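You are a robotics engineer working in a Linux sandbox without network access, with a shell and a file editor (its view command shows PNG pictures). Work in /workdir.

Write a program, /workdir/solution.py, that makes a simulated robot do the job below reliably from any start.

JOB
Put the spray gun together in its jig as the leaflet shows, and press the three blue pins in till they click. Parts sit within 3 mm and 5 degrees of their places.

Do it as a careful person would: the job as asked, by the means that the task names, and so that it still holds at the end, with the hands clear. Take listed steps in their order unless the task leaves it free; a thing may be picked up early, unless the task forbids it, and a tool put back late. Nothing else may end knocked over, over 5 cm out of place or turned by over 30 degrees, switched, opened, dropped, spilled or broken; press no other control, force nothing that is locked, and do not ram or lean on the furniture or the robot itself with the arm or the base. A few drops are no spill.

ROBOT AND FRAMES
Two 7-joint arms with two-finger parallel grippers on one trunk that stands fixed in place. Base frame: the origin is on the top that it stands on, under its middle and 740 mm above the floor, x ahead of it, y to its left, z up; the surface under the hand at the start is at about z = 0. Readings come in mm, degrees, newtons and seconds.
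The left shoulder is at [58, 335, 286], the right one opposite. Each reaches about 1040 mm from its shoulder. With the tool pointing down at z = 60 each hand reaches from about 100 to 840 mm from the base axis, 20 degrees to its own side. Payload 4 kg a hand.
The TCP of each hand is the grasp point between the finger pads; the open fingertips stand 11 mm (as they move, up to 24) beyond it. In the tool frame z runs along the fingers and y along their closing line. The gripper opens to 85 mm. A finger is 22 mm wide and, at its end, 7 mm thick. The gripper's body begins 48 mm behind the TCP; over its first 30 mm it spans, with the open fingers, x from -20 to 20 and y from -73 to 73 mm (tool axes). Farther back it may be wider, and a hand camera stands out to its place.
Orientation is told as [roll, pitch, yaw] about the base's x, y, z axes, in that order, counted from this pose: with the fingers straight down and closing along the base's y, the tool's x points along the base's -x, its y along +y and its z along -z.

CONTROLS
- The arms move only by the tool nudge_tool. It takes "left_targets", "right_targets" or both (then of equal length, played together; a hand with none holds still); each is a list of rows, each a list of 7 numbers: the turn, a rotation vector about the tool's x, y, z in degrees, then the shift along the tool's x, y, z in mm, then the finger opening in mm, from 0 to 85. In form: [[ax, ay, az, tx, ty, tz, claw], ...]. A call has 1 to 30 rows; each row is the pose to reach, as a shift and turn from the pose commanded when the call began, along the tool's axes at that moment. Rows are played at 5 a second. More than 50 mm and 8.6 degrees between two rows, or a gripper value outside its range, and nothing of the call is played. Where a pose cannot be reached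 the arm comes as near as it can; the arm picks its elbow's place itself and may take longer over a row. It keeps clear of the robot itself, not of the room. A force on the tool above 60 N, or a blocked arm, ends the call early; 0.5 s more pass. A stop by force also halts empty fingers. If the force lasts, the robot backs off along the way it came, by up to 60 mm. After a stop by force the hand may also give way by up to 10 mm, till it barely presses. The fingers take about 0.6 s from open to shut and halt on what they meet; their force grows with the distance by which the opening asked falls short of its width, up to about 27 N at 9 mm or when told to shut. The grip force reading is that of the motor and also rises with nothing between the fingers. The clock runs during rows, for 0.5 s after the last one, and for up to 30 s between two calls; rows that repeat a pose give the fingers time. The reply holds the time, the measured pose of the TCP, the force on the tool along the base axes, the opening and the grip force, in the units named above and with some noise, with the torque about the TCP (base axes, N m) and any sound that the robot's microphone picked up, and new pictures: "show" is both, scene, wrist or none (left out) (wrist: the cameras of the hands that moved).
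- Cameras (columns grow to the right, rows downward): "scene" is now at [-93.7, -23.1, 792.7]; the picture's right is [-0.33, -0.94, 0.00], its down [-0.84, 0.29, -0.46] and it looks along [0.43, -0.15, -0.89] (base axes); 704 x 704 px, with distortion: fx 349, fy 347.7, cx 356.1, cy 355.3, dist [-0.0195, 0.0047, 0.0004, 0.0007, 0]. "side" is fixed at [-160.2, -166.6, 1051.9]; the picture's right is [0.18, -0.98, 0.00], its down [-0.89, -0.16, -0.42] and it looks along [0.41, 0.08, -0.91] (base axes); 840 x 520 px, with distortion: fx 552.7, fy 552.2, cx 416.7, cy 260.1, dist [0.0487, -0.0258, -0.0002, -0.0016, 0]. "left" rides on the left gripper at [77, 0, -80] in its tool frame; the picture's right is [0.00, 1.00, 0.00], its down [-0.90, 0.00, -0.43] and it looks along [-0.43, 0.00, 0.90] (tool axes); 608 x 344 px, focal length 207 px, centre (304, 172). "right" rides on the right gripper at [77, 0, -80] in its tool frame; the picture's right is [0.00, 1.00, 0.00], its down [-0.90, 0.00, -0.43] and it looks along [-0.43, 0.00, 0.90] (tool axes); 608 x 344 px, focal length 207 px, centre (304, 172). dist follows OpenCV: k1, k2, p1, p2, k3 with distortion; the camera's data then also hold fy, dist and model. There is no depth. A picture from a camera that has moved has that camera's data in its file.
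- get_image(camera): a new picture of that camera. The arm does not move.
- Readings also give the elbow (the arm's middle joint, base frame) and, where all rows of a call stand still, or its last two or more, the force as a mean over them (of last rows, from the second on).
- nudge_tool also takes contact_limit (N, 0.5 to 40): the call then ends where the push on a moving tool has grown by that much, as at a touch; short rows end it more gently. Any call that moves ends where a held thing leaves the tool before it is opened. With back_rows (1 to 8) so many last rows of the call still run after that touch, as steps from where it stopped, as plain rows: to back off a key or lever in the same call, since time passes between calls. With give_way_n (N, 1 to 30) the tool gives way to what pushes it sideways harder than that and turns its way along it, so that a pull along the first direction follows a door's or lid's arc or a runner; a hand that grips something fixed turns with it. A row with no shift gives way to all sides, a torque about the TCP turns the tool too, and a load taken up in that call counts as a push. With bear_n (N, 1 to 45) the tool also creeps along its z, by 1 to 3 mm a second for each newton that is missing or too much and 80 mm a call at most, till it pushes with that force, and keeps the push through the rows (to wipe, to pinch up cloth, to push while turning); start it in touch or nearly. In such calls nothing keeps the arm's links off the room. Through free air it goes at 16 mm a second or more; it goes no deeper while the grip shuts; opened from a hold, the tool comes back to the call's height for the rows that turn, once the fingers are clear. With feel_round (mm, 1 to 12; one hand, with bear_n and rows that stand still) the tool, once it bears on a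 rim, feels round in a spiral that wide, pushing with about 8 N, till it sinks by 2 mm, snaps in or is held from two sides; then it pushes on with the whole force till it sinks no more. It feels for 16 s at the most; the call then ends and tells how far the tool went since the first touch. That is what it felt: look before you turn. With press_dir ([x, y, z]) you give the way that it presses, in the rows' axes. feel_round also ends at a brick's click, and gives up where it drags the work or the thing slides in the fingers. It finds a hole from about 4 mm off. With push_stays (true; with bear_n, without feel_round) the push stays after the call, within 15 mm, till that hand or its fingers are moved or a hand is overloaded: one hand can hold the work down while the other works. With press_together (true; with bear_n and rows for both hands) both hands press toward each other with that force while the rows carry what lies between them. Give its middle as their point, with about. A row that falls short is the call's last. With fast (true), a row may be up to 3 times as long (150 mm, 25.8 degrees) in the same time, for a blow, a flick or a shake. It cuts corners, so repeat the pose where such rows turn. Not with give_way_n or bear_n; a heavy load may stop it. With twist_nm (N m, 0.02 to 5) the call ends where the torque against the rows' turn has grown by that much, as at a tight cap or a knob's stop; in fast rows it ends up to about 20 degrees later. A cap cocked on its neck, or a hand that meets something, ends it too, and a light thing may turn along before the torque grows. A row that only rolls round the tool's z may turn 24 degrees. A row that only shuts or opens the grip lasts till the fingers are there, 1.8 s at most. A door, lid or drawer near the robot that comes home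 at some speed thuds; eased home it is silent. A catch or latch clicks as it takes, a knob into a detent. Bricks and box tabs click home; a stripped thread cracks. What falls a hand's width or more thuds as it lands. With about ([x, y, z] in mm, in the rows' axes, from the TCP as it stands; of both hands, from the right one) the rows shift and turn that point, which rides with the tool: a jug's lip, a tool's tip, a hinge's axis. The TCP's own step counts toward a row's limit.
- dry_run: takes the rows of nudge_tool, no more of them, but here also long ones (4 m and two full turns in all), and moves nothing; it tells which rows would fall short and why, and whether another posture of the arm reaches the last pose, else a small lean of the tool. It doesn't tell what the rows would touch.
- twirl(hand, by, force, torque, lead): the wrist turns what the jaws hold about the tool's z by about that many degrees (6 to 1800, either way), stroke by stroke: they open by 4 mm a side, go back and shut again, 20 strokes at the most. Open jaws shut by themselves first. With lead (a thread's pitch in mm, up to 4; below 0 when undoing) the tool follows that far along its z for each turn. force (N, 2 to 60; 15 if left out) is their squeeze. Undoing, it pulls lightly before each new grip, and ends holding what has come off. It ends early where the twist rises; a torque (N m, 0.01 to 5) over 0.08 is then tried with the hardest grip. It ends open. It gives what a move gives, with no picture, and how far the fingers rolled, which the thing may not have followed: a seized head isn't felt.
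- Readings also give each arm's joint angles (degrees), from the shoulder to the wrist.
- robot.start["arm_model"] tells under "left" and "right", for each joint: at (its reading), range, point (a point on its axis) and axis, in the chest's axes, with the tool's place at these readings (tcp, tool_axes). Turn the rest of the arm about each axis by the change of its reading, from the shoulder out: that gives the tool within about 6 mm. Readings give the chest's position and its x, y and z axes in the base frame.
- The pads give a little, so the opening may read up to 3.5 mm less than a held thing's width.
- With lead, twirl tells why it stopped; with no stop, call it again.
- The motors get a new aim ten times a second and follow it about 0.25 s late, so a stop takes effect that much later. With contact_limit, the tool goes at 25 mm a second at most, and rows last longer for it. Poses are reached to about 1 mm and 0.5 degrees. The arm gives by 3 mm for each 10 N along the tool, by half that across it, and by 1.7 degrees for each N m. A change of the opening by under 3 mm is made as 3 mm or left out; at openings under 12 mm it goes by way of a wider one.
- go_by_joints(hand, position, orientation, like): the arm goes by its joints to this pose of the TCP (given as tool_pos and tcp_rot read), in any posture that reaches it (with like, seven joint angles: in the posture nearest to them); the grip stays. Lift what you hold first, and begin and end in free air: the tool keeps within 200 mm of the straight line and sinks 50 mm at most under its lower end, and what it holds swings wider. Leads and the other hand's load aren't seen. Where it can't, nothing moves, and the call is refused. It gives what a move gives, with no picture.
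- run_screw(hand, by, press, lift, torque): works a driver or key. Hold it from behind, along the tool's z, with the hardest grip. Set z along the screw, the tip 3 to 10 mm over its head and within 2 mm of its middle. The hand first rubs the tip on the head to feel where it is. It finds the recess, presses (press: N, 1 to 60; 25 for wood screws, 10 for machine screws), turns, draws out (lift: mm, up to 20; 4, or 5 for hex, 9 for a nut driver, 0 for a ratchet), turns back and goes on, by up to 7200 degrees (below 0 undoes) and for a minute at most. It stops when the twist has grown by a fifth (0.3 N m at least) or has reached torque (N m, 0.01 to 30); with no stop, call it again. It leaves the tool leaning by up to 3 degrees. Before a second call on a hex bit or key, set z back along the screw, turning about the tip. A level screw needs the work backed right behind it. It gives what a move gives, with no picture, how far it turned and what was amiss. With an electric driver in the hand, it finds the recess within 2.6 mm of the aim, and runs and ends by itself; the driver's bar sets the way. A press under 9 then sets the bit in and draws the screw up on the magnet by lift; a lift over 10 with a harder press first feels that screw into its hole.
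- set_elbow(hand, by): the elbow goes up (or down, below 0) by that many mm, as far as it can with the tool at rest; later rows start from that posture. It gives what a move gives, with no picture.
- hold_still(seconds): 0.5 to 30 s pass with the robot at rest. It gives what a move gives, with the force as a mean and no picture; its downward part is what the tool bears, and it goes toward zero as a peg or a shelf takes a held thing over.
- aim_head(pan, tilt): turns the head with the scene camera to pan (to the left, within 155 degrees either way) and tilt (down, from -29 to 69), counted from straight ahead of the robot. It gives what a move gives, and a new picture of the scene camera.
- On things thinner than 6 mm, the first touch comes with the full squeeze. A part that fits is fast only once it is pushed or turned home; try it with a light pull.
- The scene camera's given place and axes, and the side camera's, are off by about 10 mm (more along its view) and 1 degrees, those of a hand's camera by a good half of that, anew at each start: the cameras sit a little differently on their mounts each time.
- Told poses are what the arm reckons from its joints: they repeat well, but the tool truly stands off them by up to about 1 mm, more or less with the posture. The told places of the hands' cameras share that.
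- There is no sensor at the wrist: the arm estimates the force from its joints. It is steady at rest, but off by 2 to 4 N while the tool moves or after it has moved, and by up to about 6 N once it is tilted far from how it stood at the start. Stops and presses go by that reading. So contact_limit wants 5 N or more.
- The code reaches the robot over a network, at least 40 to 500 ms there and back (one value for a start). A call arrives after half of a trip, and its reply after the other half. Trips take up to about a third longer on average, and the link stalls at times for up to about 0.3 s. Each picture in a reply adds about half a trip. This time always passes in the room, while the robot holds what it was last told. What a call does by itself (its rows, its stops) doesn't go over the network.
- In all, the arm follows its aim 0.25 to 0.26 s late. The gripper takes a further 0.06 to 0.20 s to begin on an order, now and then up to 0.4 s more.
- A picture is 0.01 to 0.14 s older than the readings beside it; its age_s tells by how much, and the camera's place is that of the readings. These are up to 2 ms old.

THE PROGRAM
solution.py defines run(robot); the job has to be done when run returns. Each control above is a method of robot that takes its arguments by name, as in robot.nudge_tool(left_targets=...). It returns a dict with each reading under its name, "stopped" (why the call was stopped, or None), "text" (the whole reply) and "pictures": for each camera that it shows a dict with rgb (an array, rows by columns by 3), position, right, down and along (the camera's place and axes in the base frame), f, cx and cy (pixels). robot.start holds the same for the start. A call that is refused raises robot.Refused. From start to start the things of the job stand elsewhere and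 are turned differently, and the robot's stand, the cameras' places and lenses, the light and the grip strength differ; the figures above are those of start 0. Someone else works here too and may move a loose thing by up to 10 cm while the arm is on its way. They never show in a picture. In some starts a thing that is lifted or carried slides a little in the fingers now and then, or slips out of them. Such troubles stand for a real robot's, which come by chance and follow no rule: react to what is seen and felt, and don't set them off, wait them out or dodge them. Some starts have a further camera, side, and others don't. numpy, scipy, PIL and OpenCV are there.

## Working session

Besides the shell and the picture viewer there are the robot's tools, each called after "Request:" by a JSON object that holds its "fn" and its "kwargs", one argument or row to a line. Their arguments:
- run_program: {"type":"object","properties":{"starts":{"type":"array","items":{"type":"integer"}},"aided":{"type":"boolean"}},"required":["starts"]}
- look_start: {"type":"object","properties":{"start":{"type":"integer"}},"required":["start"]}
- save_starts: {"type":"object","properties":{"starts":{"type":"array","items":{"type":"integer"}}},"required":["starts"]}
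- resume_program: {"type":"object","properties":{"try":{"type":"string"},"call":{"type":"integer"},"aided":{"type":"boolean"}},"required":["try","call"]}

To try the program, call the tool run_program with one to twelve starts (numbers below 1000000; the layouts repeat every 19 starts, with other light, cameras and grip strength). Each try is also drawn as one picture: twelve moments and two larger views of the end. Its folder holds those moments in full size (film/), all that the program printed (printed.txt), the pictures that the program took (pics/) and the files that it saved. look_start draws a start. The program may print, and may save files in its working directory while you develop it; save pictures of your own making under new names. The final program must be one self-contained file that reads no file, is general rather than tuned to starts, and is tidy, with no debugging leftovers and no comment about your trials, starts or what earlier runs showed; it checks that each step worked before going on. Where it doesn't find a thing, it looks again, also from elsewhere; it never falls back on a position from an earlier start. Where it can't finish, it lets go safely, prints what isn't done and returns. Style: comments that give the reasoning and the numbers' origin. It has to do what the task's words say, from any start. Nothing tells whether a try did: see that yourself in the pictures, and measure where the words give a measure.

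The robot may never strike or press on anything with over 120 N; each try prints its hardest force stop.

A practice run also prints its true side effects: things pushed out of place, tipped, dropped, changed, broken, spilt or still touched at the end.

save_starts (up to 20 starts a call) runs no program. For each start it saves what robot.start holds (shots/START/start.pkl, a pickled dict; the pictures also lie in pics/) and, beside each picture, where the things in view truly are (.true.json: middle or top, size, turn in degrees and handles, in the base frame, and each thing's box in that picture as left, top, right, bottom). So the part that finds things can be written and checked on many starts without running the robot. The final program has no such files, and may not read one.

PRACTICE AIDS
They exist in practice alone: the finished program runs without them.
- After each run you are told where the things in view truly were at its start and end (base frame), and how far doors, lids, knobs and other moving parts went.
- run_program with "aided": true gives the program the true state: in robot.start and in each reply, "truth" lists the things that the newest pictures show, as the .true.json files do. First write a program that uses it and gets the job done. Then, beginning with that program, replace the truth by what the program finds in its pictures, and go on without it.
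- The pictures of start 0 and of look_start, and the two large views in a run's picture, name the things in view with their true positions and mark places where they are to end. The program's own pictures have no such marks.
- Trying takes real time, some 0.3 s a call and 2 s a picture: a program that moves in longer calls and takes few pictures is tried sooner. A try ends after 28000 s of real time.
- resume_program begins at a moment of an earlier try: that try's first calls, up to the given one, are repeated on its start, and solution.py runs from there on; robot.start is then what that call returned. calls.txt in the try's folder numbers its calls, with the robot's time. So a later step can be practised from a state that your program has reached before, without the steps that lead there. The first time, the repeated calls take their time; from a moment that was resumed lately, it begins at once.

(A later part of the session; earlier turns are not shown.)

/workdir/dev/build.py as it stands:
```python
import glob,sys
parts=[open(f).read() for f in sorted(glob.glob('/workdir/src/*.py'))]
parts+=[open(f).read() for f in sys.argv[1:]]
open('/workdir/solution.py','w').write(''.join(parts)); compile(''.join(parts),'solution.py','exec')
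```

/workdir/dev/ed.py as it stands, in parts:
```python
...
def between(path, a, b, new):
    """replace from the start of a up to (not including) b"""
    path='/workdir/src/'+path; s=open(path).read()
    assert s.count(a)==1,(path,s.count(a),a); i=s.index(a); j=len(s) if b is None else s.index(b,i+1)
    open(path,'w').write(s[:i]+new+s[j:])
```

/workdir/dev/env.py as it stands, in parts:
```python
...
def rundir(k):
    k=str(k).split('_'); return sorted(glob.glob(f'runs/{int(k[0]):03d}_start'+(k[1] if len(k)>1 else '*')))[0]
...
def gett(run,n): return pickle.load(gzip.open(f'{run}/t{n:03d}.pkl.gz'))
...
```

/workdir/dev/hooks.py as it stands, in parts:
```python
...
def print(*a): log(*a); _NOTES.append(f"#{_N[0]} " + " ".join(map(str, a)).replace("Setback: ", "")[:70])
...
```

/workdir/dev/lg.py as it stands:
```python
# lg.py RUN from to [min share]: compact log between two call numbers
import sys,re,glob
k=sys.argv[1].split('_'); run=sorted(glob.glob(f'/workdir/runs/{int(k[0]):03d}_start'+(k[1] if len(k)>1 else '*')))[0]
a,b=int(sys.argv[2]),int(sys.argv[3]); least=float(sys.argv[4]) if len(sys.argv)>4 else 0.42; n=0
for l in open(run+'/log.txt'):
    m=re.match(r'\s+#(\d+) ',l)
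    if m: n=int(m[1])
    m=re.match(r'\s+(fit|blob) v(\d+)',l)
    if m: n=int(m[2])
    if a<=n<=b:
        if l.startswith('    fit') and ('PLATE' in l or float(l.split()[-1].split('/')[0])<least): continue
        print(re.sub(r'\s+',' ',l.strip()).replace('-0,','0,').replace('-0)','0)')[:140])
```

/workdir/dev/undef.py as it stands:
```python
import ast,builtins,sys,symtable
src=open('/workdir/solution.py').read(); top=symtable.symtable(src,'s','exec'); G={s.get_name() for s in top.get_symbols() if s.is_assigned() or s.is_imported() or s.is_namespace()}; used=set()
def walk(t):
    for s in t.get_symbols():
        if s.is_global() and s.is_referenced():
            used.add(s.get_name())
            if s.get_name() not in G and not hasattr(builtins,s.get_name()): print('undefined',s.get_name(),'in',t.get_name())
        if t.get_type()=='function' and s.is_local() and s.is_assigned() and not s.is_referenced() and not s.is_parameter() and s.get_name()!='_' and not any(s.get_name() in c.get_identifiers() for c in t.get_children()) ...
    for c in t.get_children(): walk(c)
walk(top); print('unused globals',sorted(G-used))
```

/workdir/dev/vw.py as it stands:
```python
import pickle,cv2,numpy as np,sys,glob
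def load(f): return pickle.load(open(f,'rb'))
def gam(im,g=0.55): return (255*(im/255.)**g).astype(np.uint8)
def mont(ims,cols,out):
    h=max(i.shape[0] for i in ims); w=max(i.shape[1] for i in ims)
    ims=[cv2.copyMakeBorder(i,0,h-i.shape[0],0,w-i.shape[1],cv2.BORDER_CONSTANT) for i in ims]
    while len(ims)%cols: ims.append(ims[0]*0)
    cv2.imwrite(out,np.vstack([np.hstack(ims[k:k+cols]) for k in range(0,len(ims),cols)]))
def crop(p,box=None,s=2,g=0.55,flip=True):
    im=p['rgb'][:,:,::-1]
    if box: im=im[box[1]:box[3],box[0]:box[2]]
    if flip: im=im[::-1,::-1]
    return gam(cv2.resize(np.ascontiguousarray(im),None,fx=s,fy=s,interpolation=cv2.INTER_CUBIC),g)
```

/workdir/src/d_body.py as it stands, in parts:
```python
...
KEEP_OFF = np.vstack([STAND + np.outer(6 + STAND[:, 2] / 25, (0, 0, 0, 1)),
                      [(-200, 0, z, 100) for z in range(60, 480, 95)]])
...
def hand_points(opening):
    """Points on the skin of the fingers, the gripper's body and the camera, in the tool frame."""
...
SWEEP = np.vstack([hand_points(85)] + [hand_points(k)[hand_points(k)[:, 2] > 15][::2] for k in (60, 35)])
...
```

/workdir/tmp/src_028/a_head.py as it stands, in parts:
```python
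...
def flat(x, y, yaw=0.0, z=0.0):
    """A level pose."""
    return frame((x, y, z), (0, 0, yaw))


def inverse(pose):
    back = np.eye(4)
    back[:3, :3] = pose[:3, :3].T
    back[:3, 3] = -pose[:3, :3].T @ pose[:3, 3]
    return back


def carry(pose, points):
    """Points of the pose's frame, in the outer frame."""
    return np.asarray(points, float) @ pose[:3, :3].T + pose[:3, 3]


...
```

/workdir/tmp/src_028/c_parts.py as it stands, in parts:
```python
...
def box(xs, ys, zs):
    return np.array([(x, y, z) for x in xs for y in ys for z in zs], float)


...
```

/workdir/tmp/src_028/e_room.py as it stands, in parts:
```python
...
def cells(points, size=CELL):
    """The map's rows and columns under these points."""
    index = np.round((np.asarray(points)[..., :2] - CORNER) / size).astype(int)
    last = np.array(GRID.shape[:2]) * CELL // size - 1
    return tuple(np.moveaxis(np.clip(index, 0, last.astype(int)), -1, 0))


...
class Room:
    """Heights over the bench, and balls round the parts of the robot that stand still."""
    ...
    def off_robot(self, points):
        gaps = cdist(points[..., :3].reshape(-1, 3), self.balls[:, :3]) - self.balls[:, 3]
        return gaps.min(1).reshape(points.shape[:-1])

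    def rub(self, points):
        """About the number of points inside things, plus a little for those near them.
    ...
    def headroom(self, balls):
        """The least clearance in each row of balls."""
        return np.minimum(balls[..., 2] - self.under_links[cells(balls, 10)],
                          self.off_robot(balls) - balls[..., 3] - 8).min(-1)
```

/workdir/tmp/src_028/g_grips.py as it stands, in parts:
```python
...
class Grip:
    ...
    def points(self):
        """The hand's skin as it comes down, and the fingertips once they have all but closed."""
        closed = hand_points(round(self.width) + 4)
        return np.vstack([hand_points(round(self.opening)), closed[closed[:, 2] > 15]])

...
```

```bash
cd /workdir && ls runs/028_start48/t1* runs/028_start52/t1[78]* && python3 - <<'E'
exec(open('dev/env.py').read())
ims=[]
for k,n,(cx,cy,yaw),tn in (('28_48',116,(629,-200,-90),116),('28_52',181,(563,-228,-86),181)):
    run=rundir(k); d=gett(run,tn); h=np.float32(d['heights'])
    im=cv2.applyColorMap(np.uint8(np.clip(np.sqrt(h/300)*255,0,255)),cv2.COLORMAP_TURBO); im[h==0]=(40,40,40)
    P=carry(flat(cx,cy,yaw),box((-210,210),(-96,96),(0,)))[[0,1,3,2]]
    r,c=cells(P); cv2.polylines(im,[np.int32(np.c_[c,r])],True,(255,255,255),1)
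    pts=carry(d['goal'],hand_points(85)); r,c=cells(pts)
    for a,b in zip(r,c): im[a,b]=(255,0,255)
    im=im[200:560,150:550][::-1,::-1]
    ims.append(cv2.resize(im,None,fx=2,fy=2,interpolation=cv2.INTER_NEAREST))
mont(ims,2,'tmp/a.png')
E
```

```text
runs/028_start48/t100.pkl.gz
runs/028_start48/t103.pkl.gz
runs/028_start48/t106.pkl.gz
runs/028_start48/t108.pkl.gz
runs/028_start48/t110.pkl.gz
runs/028_start48/t113.pkl.gz
runs/028_start48/t115.pkl.gz
runs/028_start48/t118.pkl.gz
runs/028_start48/t125.pkl.gz
runs/028_start48/t129.pkl.gz
runs/028_start48/t131.pkl.gz
runs/028_start48/t136.pkl.gz
runs/028_start48/t144.pkl.gz
runs/028_start48/t148.pkl.gz
runs/028_start48/t150.pkl.gz
runs/028_start48/t152.pkl.gz
runs/028_start48/t157.pkl.gz
runs/028_start48/t168.pkl.gz
runs/028_start48/t172.pkl.gz
runs/028_start48/t174.pkl.gz
runs/028_start48/t177.pkl.gz
runs/028_start48/t182.pkl.gz
runs/028_start48/t189.pkl.gz
runs/028_start48/t193.pkl.gz
runs/028_start52/t171.pkl.gz
runs/028_start52/t175.pkl.gz
runs/028_start52/t179.pkl.gz
runs/028_start52/t181.pkl.gz
runs/028_start52/t186.pkl.gz
runs/028_start52/t189.pkl.gzTraceback (most recent call last):
  File "<stdin>", line 4, in <module>
  File "<string>", line 26, in gett
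    binary_file = GzipFile(filename, gz_mode, compresslevel)
    fileobj = self.myfileobj = builtins.open(filename, mode or 'rb')
                               ~~~~~~~~~~~~~^^^^^^^^^^^^^^^^^^^^^^^^
FileNotFoundError: [Errno 2] No such file or directory: 'runs/028_start48/t116.pkl.gz'
```

View /workdir/tmp/a.png

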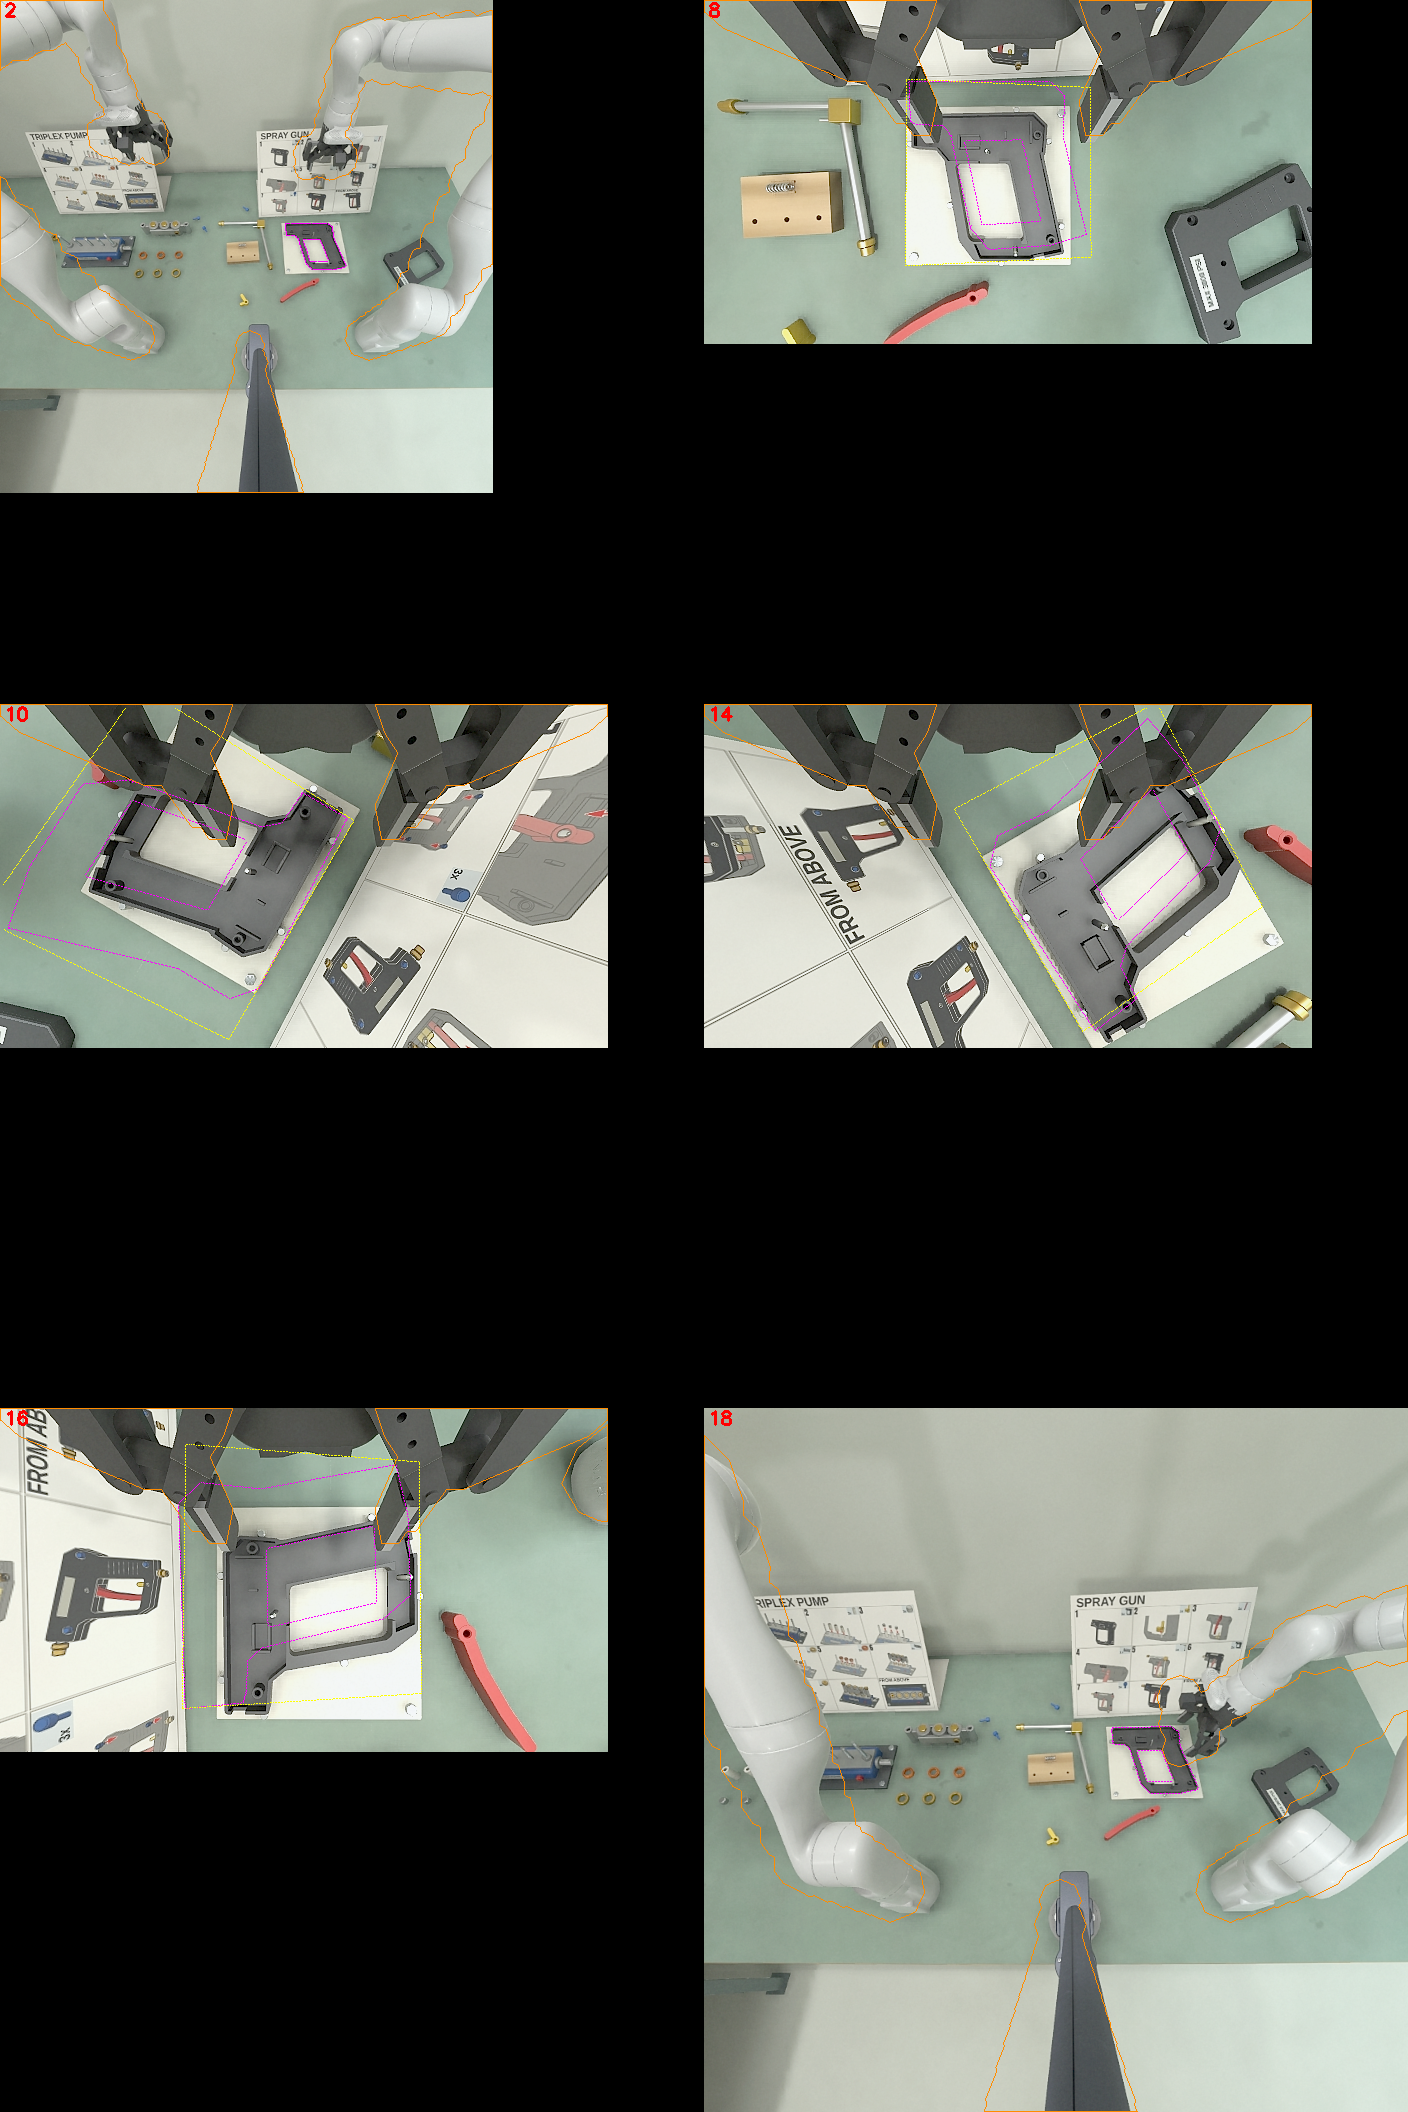

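```bash
cd /workdir && python3 - <<'E'
exec(open('dev/env.py').read())
ims=[]
for k,n,(cx,cy,yaw),tn in (('28_48',116,(629,-200,-90),115),('28_52',181,(563,-228,-86),181)):
    run=rundir(k); d=gett(run,tn); h=np.float32(d['heights'])
    im=cv2.applyColorMap(np.uint8(np.clip(np.sqrt(h/300)*255,0,255)),cv2.COLORMAP_TURBO); im[h==0]=(40,40,40)
    P=carry(flat(cx,cy,yaw),box((-210,210),(-96,96),(0,)))[[0,1,3,2]]
    r,c=cells(P); cv2.polylines(im,[np.int32(np.c_[c,r])],True,(255,255,255),1)
    pts=carry(d['goal'],hand_points(85)); r,c=cells(pts)
    for a,b in zip(r,c): im[a,b]=(255,0,255)
    im=im[260:540,300:540][::-1,::-1]
    ims.append(cv2.resize(im,None,fx=2.5,fy=2.5,interpolation=cv2.INTER_NEAREST))
    q=carry(inverse(flat(cx,cy,yaw)),pts); inside=(abs(q[:,0])<215)&(abs(q[:,1])<100)
    print(k,np.c_[q[inside],h[cells(pts[inside])]].round()[:12])
mont(ims,2,'tmp/a.png')
E
```

```text
28_48 [[-180. -100.   92.    0.]
 [-215.  -22.   95.   22.]
 [-178.  -99.   95.    0.]
 [-210.  -78.  210.   47.]
 [-202.  -96.  210.    0.]]
28_52 [[-211.   80.  155.   26.]
 [-211.   80.  125.   26.]]
```

View /workdir/tmp/a.png

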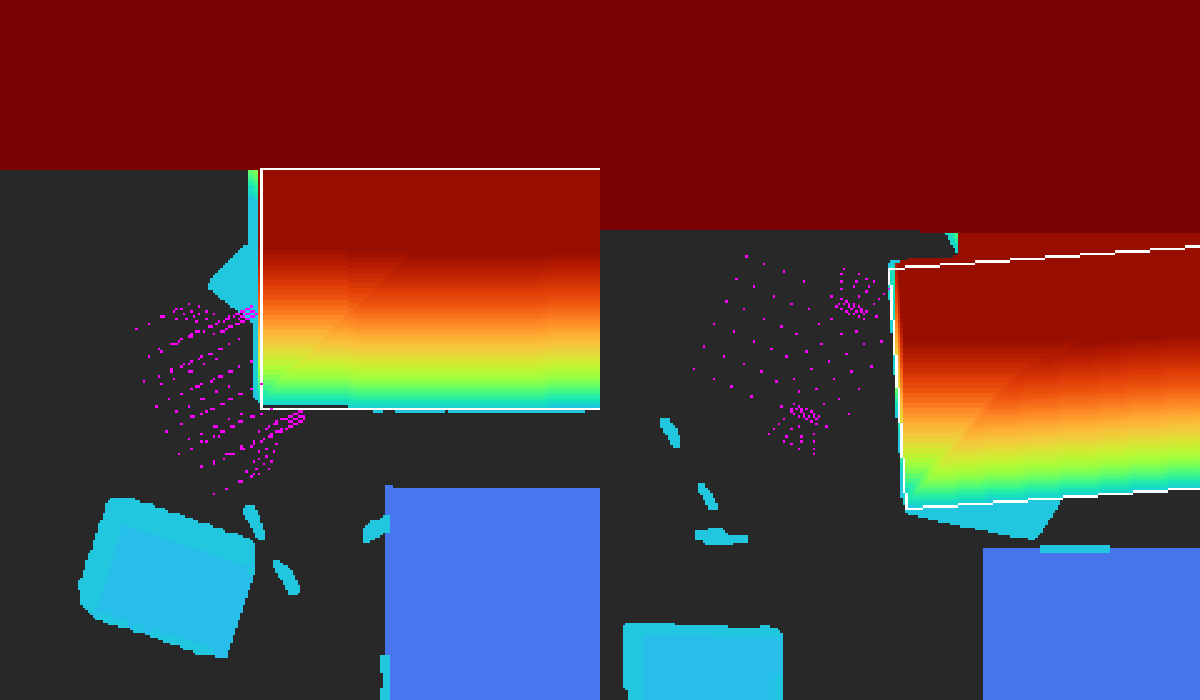

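```bash
cd /workdir && python3 - <<'E'
exec(open('dev/ed.py').read())
between('e_room.py','''    def rub(self, points):''','''    def headroom(self, balls):''','''    def rub(self, points):
        """About the number of points inside things, plus a little for those near them.

        A loose part may be brushed aside, so points above it count fivefold.  Above the
        jig, where the map is least sure, a near miss counts for a good deal too.
        """
        where, z, off = cells(points), points[..., 2], self.off_robot(points)
        inside, near = (np.clip(np.maximum(heights[where] - z, margin - off), 0, 6) / 6
                        for heights, margin in ((self.close, 4), (self.wide, 16)))
        return ((inside + near * np.where(z > 50, 0.08, 0.01)) * np.where(z > 30, 5, 1)).sum(-1)

''')
E
python3 - <<'E'
exec(open('dev/env.py').read())
print(len(hand_points(85)),len(hand_points(25)),len(SWEEP))
for k,tn in (('28_48',115),('28_52',181)):
    run=rundir(k); d=gett(run,tn); h=np.float32(d['heights']); R=Room(h,KEEP_OFF)
    print(k,R.rub(carry(d['goal'],hand_points(85))))
# how often were goals and so on near tall things in the whole of run 28?
for run in sorted(glob.glob('runs/028_*')):
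    out=[]
    for f in sorted(glob.glob(run+'/t*.pkl.gz')):
        d=pickle.load(gzip.open(f)); R=Room(np.float32(d['heights']),KEEP_OFF)
        r=R.rub(carry(d['goal'],hand_points(85 if d['load'] is None else 15)))
        if r>0.3: out.append(f"{f[-10:-7]}:{r:.1f}")
    print(run,*out)
E
```

```text
234 222 276
28_48 5.2
28_52 1.2000000000000002
runs/028_start46 139:0.6
runs/028_start47
runs/028_start48 115:5.2 152:0.7
runs/028_start49 152:0.8
runs/028_start50 275:15.7
runs/028_start51
runs/028_start52 010:0.9 031:1.2 129:0.9 175:0.4 179:1.2 181:1.2 186:1.2
runs/028_start53 088:3.1
runs/028_start54
runs/028_start55 134:1.6
```

```bash
cd /workdir && python3 dev/lg.py 28_54 86 112; echo -----; grep -n "isn't where" runs/028_start51/log.txt
```

```text
fit v86 TRIGGER [-0. -0.3 0. 0. 0. 0.2] 0.95/134
sits trigger True
#87 232s r go (366.9,-254.3,165.8|-60,0,25) q[-36,28,-41,113,-5,56,120]
fit v88 BRASS [ 0.1 -0.6 -0.3 -0.5 -0.5 -0. ] 0.80/71
sits valve True
#89 238s r go (359.7,-544.4,68.3|190,0,0) q[-49,32,-18,119,18,32,28]
fit v90 COVER+LABEL [-0.2 0.2 -0. 0. -0. 0.1] 0.70/474 1.00/123
#91 242s r nu (359.5,-544.5,23.4|190,0,0) gap 56.2 F[-1, 1, 0]
#92 244s r nu (359.2,-544.9,23.7|190,0,0) gap 44.4 F[-3, 0, 2]
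#93 246s r nu (359.8,-545.0,71.8|190,0,0) gap 44.4 F[0, 0, -3] off[-0.5 -0.3 -0.1]
TRUTH gun cover [354, -492, 55, -92, 0]
#94 249s r go (373.5,-300.4,72.4|192,0,0) q[-10,27,-20,129,20,27,-14] off[-1.3 -0. -0.3]
TRUTH gun cover [365, -248, 56, -90, 0]
fit v95 COVER+LABEL [-0.5 -0.2 -0.4 -0. 0.1 -0.1] 0.81/433 0.99/188
#96 253s r nu (374.7,-300.4,46.7|192,-1,0) gap 44.4 F[0, 0, 1] off[-0.8 0.3 -0.4] TOUCH
TRUTH gun cover [366, -248, 31, -90, 0]
lower cover short 4.1
#97 254s r nu (373.9,-301.0,72.4|192,0,0) gap 44.4 F[-1, 1, -2] off[ 0.1 -0.3 -0.2]
TRUTH gun cover [366, -248, 56, -90, 0]
Setback: the cover doesn't go down to its place.
#98 259s r go (347.4,-552.6,71.0|192,0,0) q[-52,31,-19,120,19,32,31] off[0.1 0.2 0.4]
TRUTH gun cover [340, -500, 54, -90, 0]
#99 263s r nu (347.7,-552.5,24.0|192,0,0) gap 44.4 F[0, 2, -2] off[-0.1 0.2 0.5]
TRUTH gun cover [340, -500, 7, -90, 0]
lower cover short -0.0
#100 264s r nu (347.6,-552.7,24.0|192,0,0) gap 50.7 F[1, 0, -1] off[0. 0. 0.4]
#101 267s r nu (347.3,-552.8,68.4|192,0,0) gap 85.1 F[0, 0, -2]
===== cover at call 101
options (340.1,-498.9,0.0|[ -0. -0. -90.]) 120 rD2:8.5 rD0:9.5 rD1:14.5 rF3:20.4 rub 0.0
#102 271s r go (323.7,-529.4,145.9|240,0,25) q[-100,42,-65,115,16,50,90]
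fit v103 COVER+LABEL [-1.5 -3.4 -0.2 0. 0. -1.6] 0.94/339 1.00/61
fit v103 COVER+LABEL [-1.5 -3.5 -0.2 0.3 0.1 -1.6] 0.94/339 1.00/61
options (341.0,-498.6,-0.2|[ 0. 0. -90.1]) 0 rD2:8.5 rD0:9.5 rD1:14.5 rF3:20.5 rub 0.0
#104 278s r go (378.8,-299.7,114.6|192,0,-12) q[-10,29,-22,114,13,52,-8]
fit v105 CATCH [-0.9 0.4 0. -0. 0. -0.1] 0.45/44
sits safety catch True
fit v105 TRIGGER [-0.9 -0.1 0. 0. 0. 0.1] 0.53/140
sits trigger True
blob v105 coil (418.7,-227.9,19.8|[ 0. 0. -86.8]) moved [-0.7 -0.6] 0.84
sits spring True
fit v105 BRASS [-0.2 -0.6 0.3 0.4 -0. -0.1] 0.94/102
sits valve True
#106 281s r go (356.1,-550.9,69.7|192,0,-12) q[-42,36,-17,111,24,46,20]
fit v107 COVER+LABEL [-0.6 -0.2 0.2 0.1 -0.1 0.1] 0.66/456 1.00/142
fit v103 COVER+LABEL [-0.4 -0.2 0.3 0.1 -0.3 -0. ] 0.93/338 1.00/61 0.67/458 1.00/142
fit v103 COVER+LABEL [ -0.5 -0.1 -11.7 0.1 -0.3 -0. ] 0.93/338 1.00/61 0.67/458 1.00/142
fit v103 COVER+LABEL [ 0.9 -0.9 5.9 -1.2 -5.9 0.6] 0.48/332 1.00/61 0.21/457 0.90/140
#108 286s r nu (352.1,-551.5,25.3|192,0,-12) gap 56.2 F[0, 1, 1]
#109 287s r nu (352.1,-551.8,25.5|192,0,-12) gap 44.4 F[-1, -2, 0]
#110 290s r nu (352.2,-551.6,73.6|192,0,-12) gap 44.4 F[0, 0, -1] off[-0.7 -0.1 0.2]
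TRUTH gun cover [340, -500, 55, -90, 0]
#111 292s r go (376.1,-299.3,73.8|192,0,-12) q[-7,33,-19,117,15,44,-10] off[-0.7 0. 0.5]
TRUTH gun cover [363, -248, 55, -89, 0]
fit v112 COVER+LABEL [-0.4 -0.3 0. 0. 0.2 -0.1] 0.50/408 1.00/224
-----
299:Setback: the cover isn't where it was.
```

```bash
cd /workdir && sed -n 283,306p runs/028_start51/log.txt | cut -c1-150; python3 dev/build.py dev/hooks.py; python3 dev/undef.py | grep -v "unused local"
```

```text
    fit v146 PLATE+SHELL [-0.  -0.   0.   0.  -0.6 -0.8  0.   0.9] 1.00/245 0.70/346
    blob v146 coil (317.9,-177.4,19.5|[  0.    0.  -89.7]) moved [-1.3  0.2] 0.79
    sits spring True
    fit v146 PLATE [ 0.4 -0.2  0.1 -0.5] 1.00/245
    fit v146 PLATE+SHELL [-0.  -0.   0.   0.  -0.6 -0.8  0.   0.9] 1.00/245 0.70/346
    fit v146 BRASS [-0.  -0.3  0.3 -0.4 -0.6  0.1] 0.94/102
    sits valve True
    fit v146 PLATE [ 0.4 -0.2  0.1 -0.5] 1.00/245
    fit v146 PLATE+SHELL [-0.  -0.   0.   0.  -0.6 -0.8  0.   0.9] 1.00/245 0.70/346
  #147 456s r go (192.3,-534.1,69.4|99,-0,-12) q[-90,32,-36,131,22,36,-45]  
      TRUTH gun cover [212, -447, 7, 176, 0]
    fit v148 COVER+LABEL [-0.3 11.2  0.  -0.   0.   0.2] 0.03/495 0.00/145
    fit v141 COVER+LABEL [ 0.  -0.1  0.1  0.2 -0.  -0. ] 0.90/337 1.00/58 0.01/466 0.00/157
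    fit v141 COVER+LABEL [ -0.3  -3.4 -11.4   0.2  -0.   -0. ] 0.91/337 1.00/58 0.01/466 0.00/157
    fit v141 COVER+LABEL [ 0.4  3.3 11.6  0.2 -0.  -0. ] 0.90/337 1.00/58 0.01/466 0.00/157
    fit v148 COVER+LABEL [-1.1 11.4  0.  -0.   0.   0.7] 0.03/497 0.00/144
Setback: the cover isn't where it was.
===== cover at call 148
    options (244.7,-521.2,-0.0|[ -0.   -0.  176.8]) 120 rD2:13.2 rF13:16.2 rF18:16.2 rF20:17.6 rub 0.0
  #149 464s r go (272.9,-504.1,145.8|30,0,25) q[-17,22,2,121,22,56,-146]  
    fit v150 COVER+LABEL [ 0.7  0.7  0.2  0.   0.  -3.6] 0.91/316 1.00/63
    fit v150 COVER+LABEL [ 0.7  0.7  0.3  0.1  0.2 -3.6] 0.91/316 1.00/63
    options (212.2,-447.5,0.2|[  0.   -0.  176.4]) 0 rF20:18.8 rF14:18.8 rF7:19.3 rF11:19.5 rub 0.0
  #151 472s r go (222.4,-507.3,66.9|176,0,-15) q[-74,39,-52,131,48,50,-19]  
undefined self in top
undefined pose in top
unused globals ['_HELD', '_K', '_os', '_time', 'restore', 'toppled']
```

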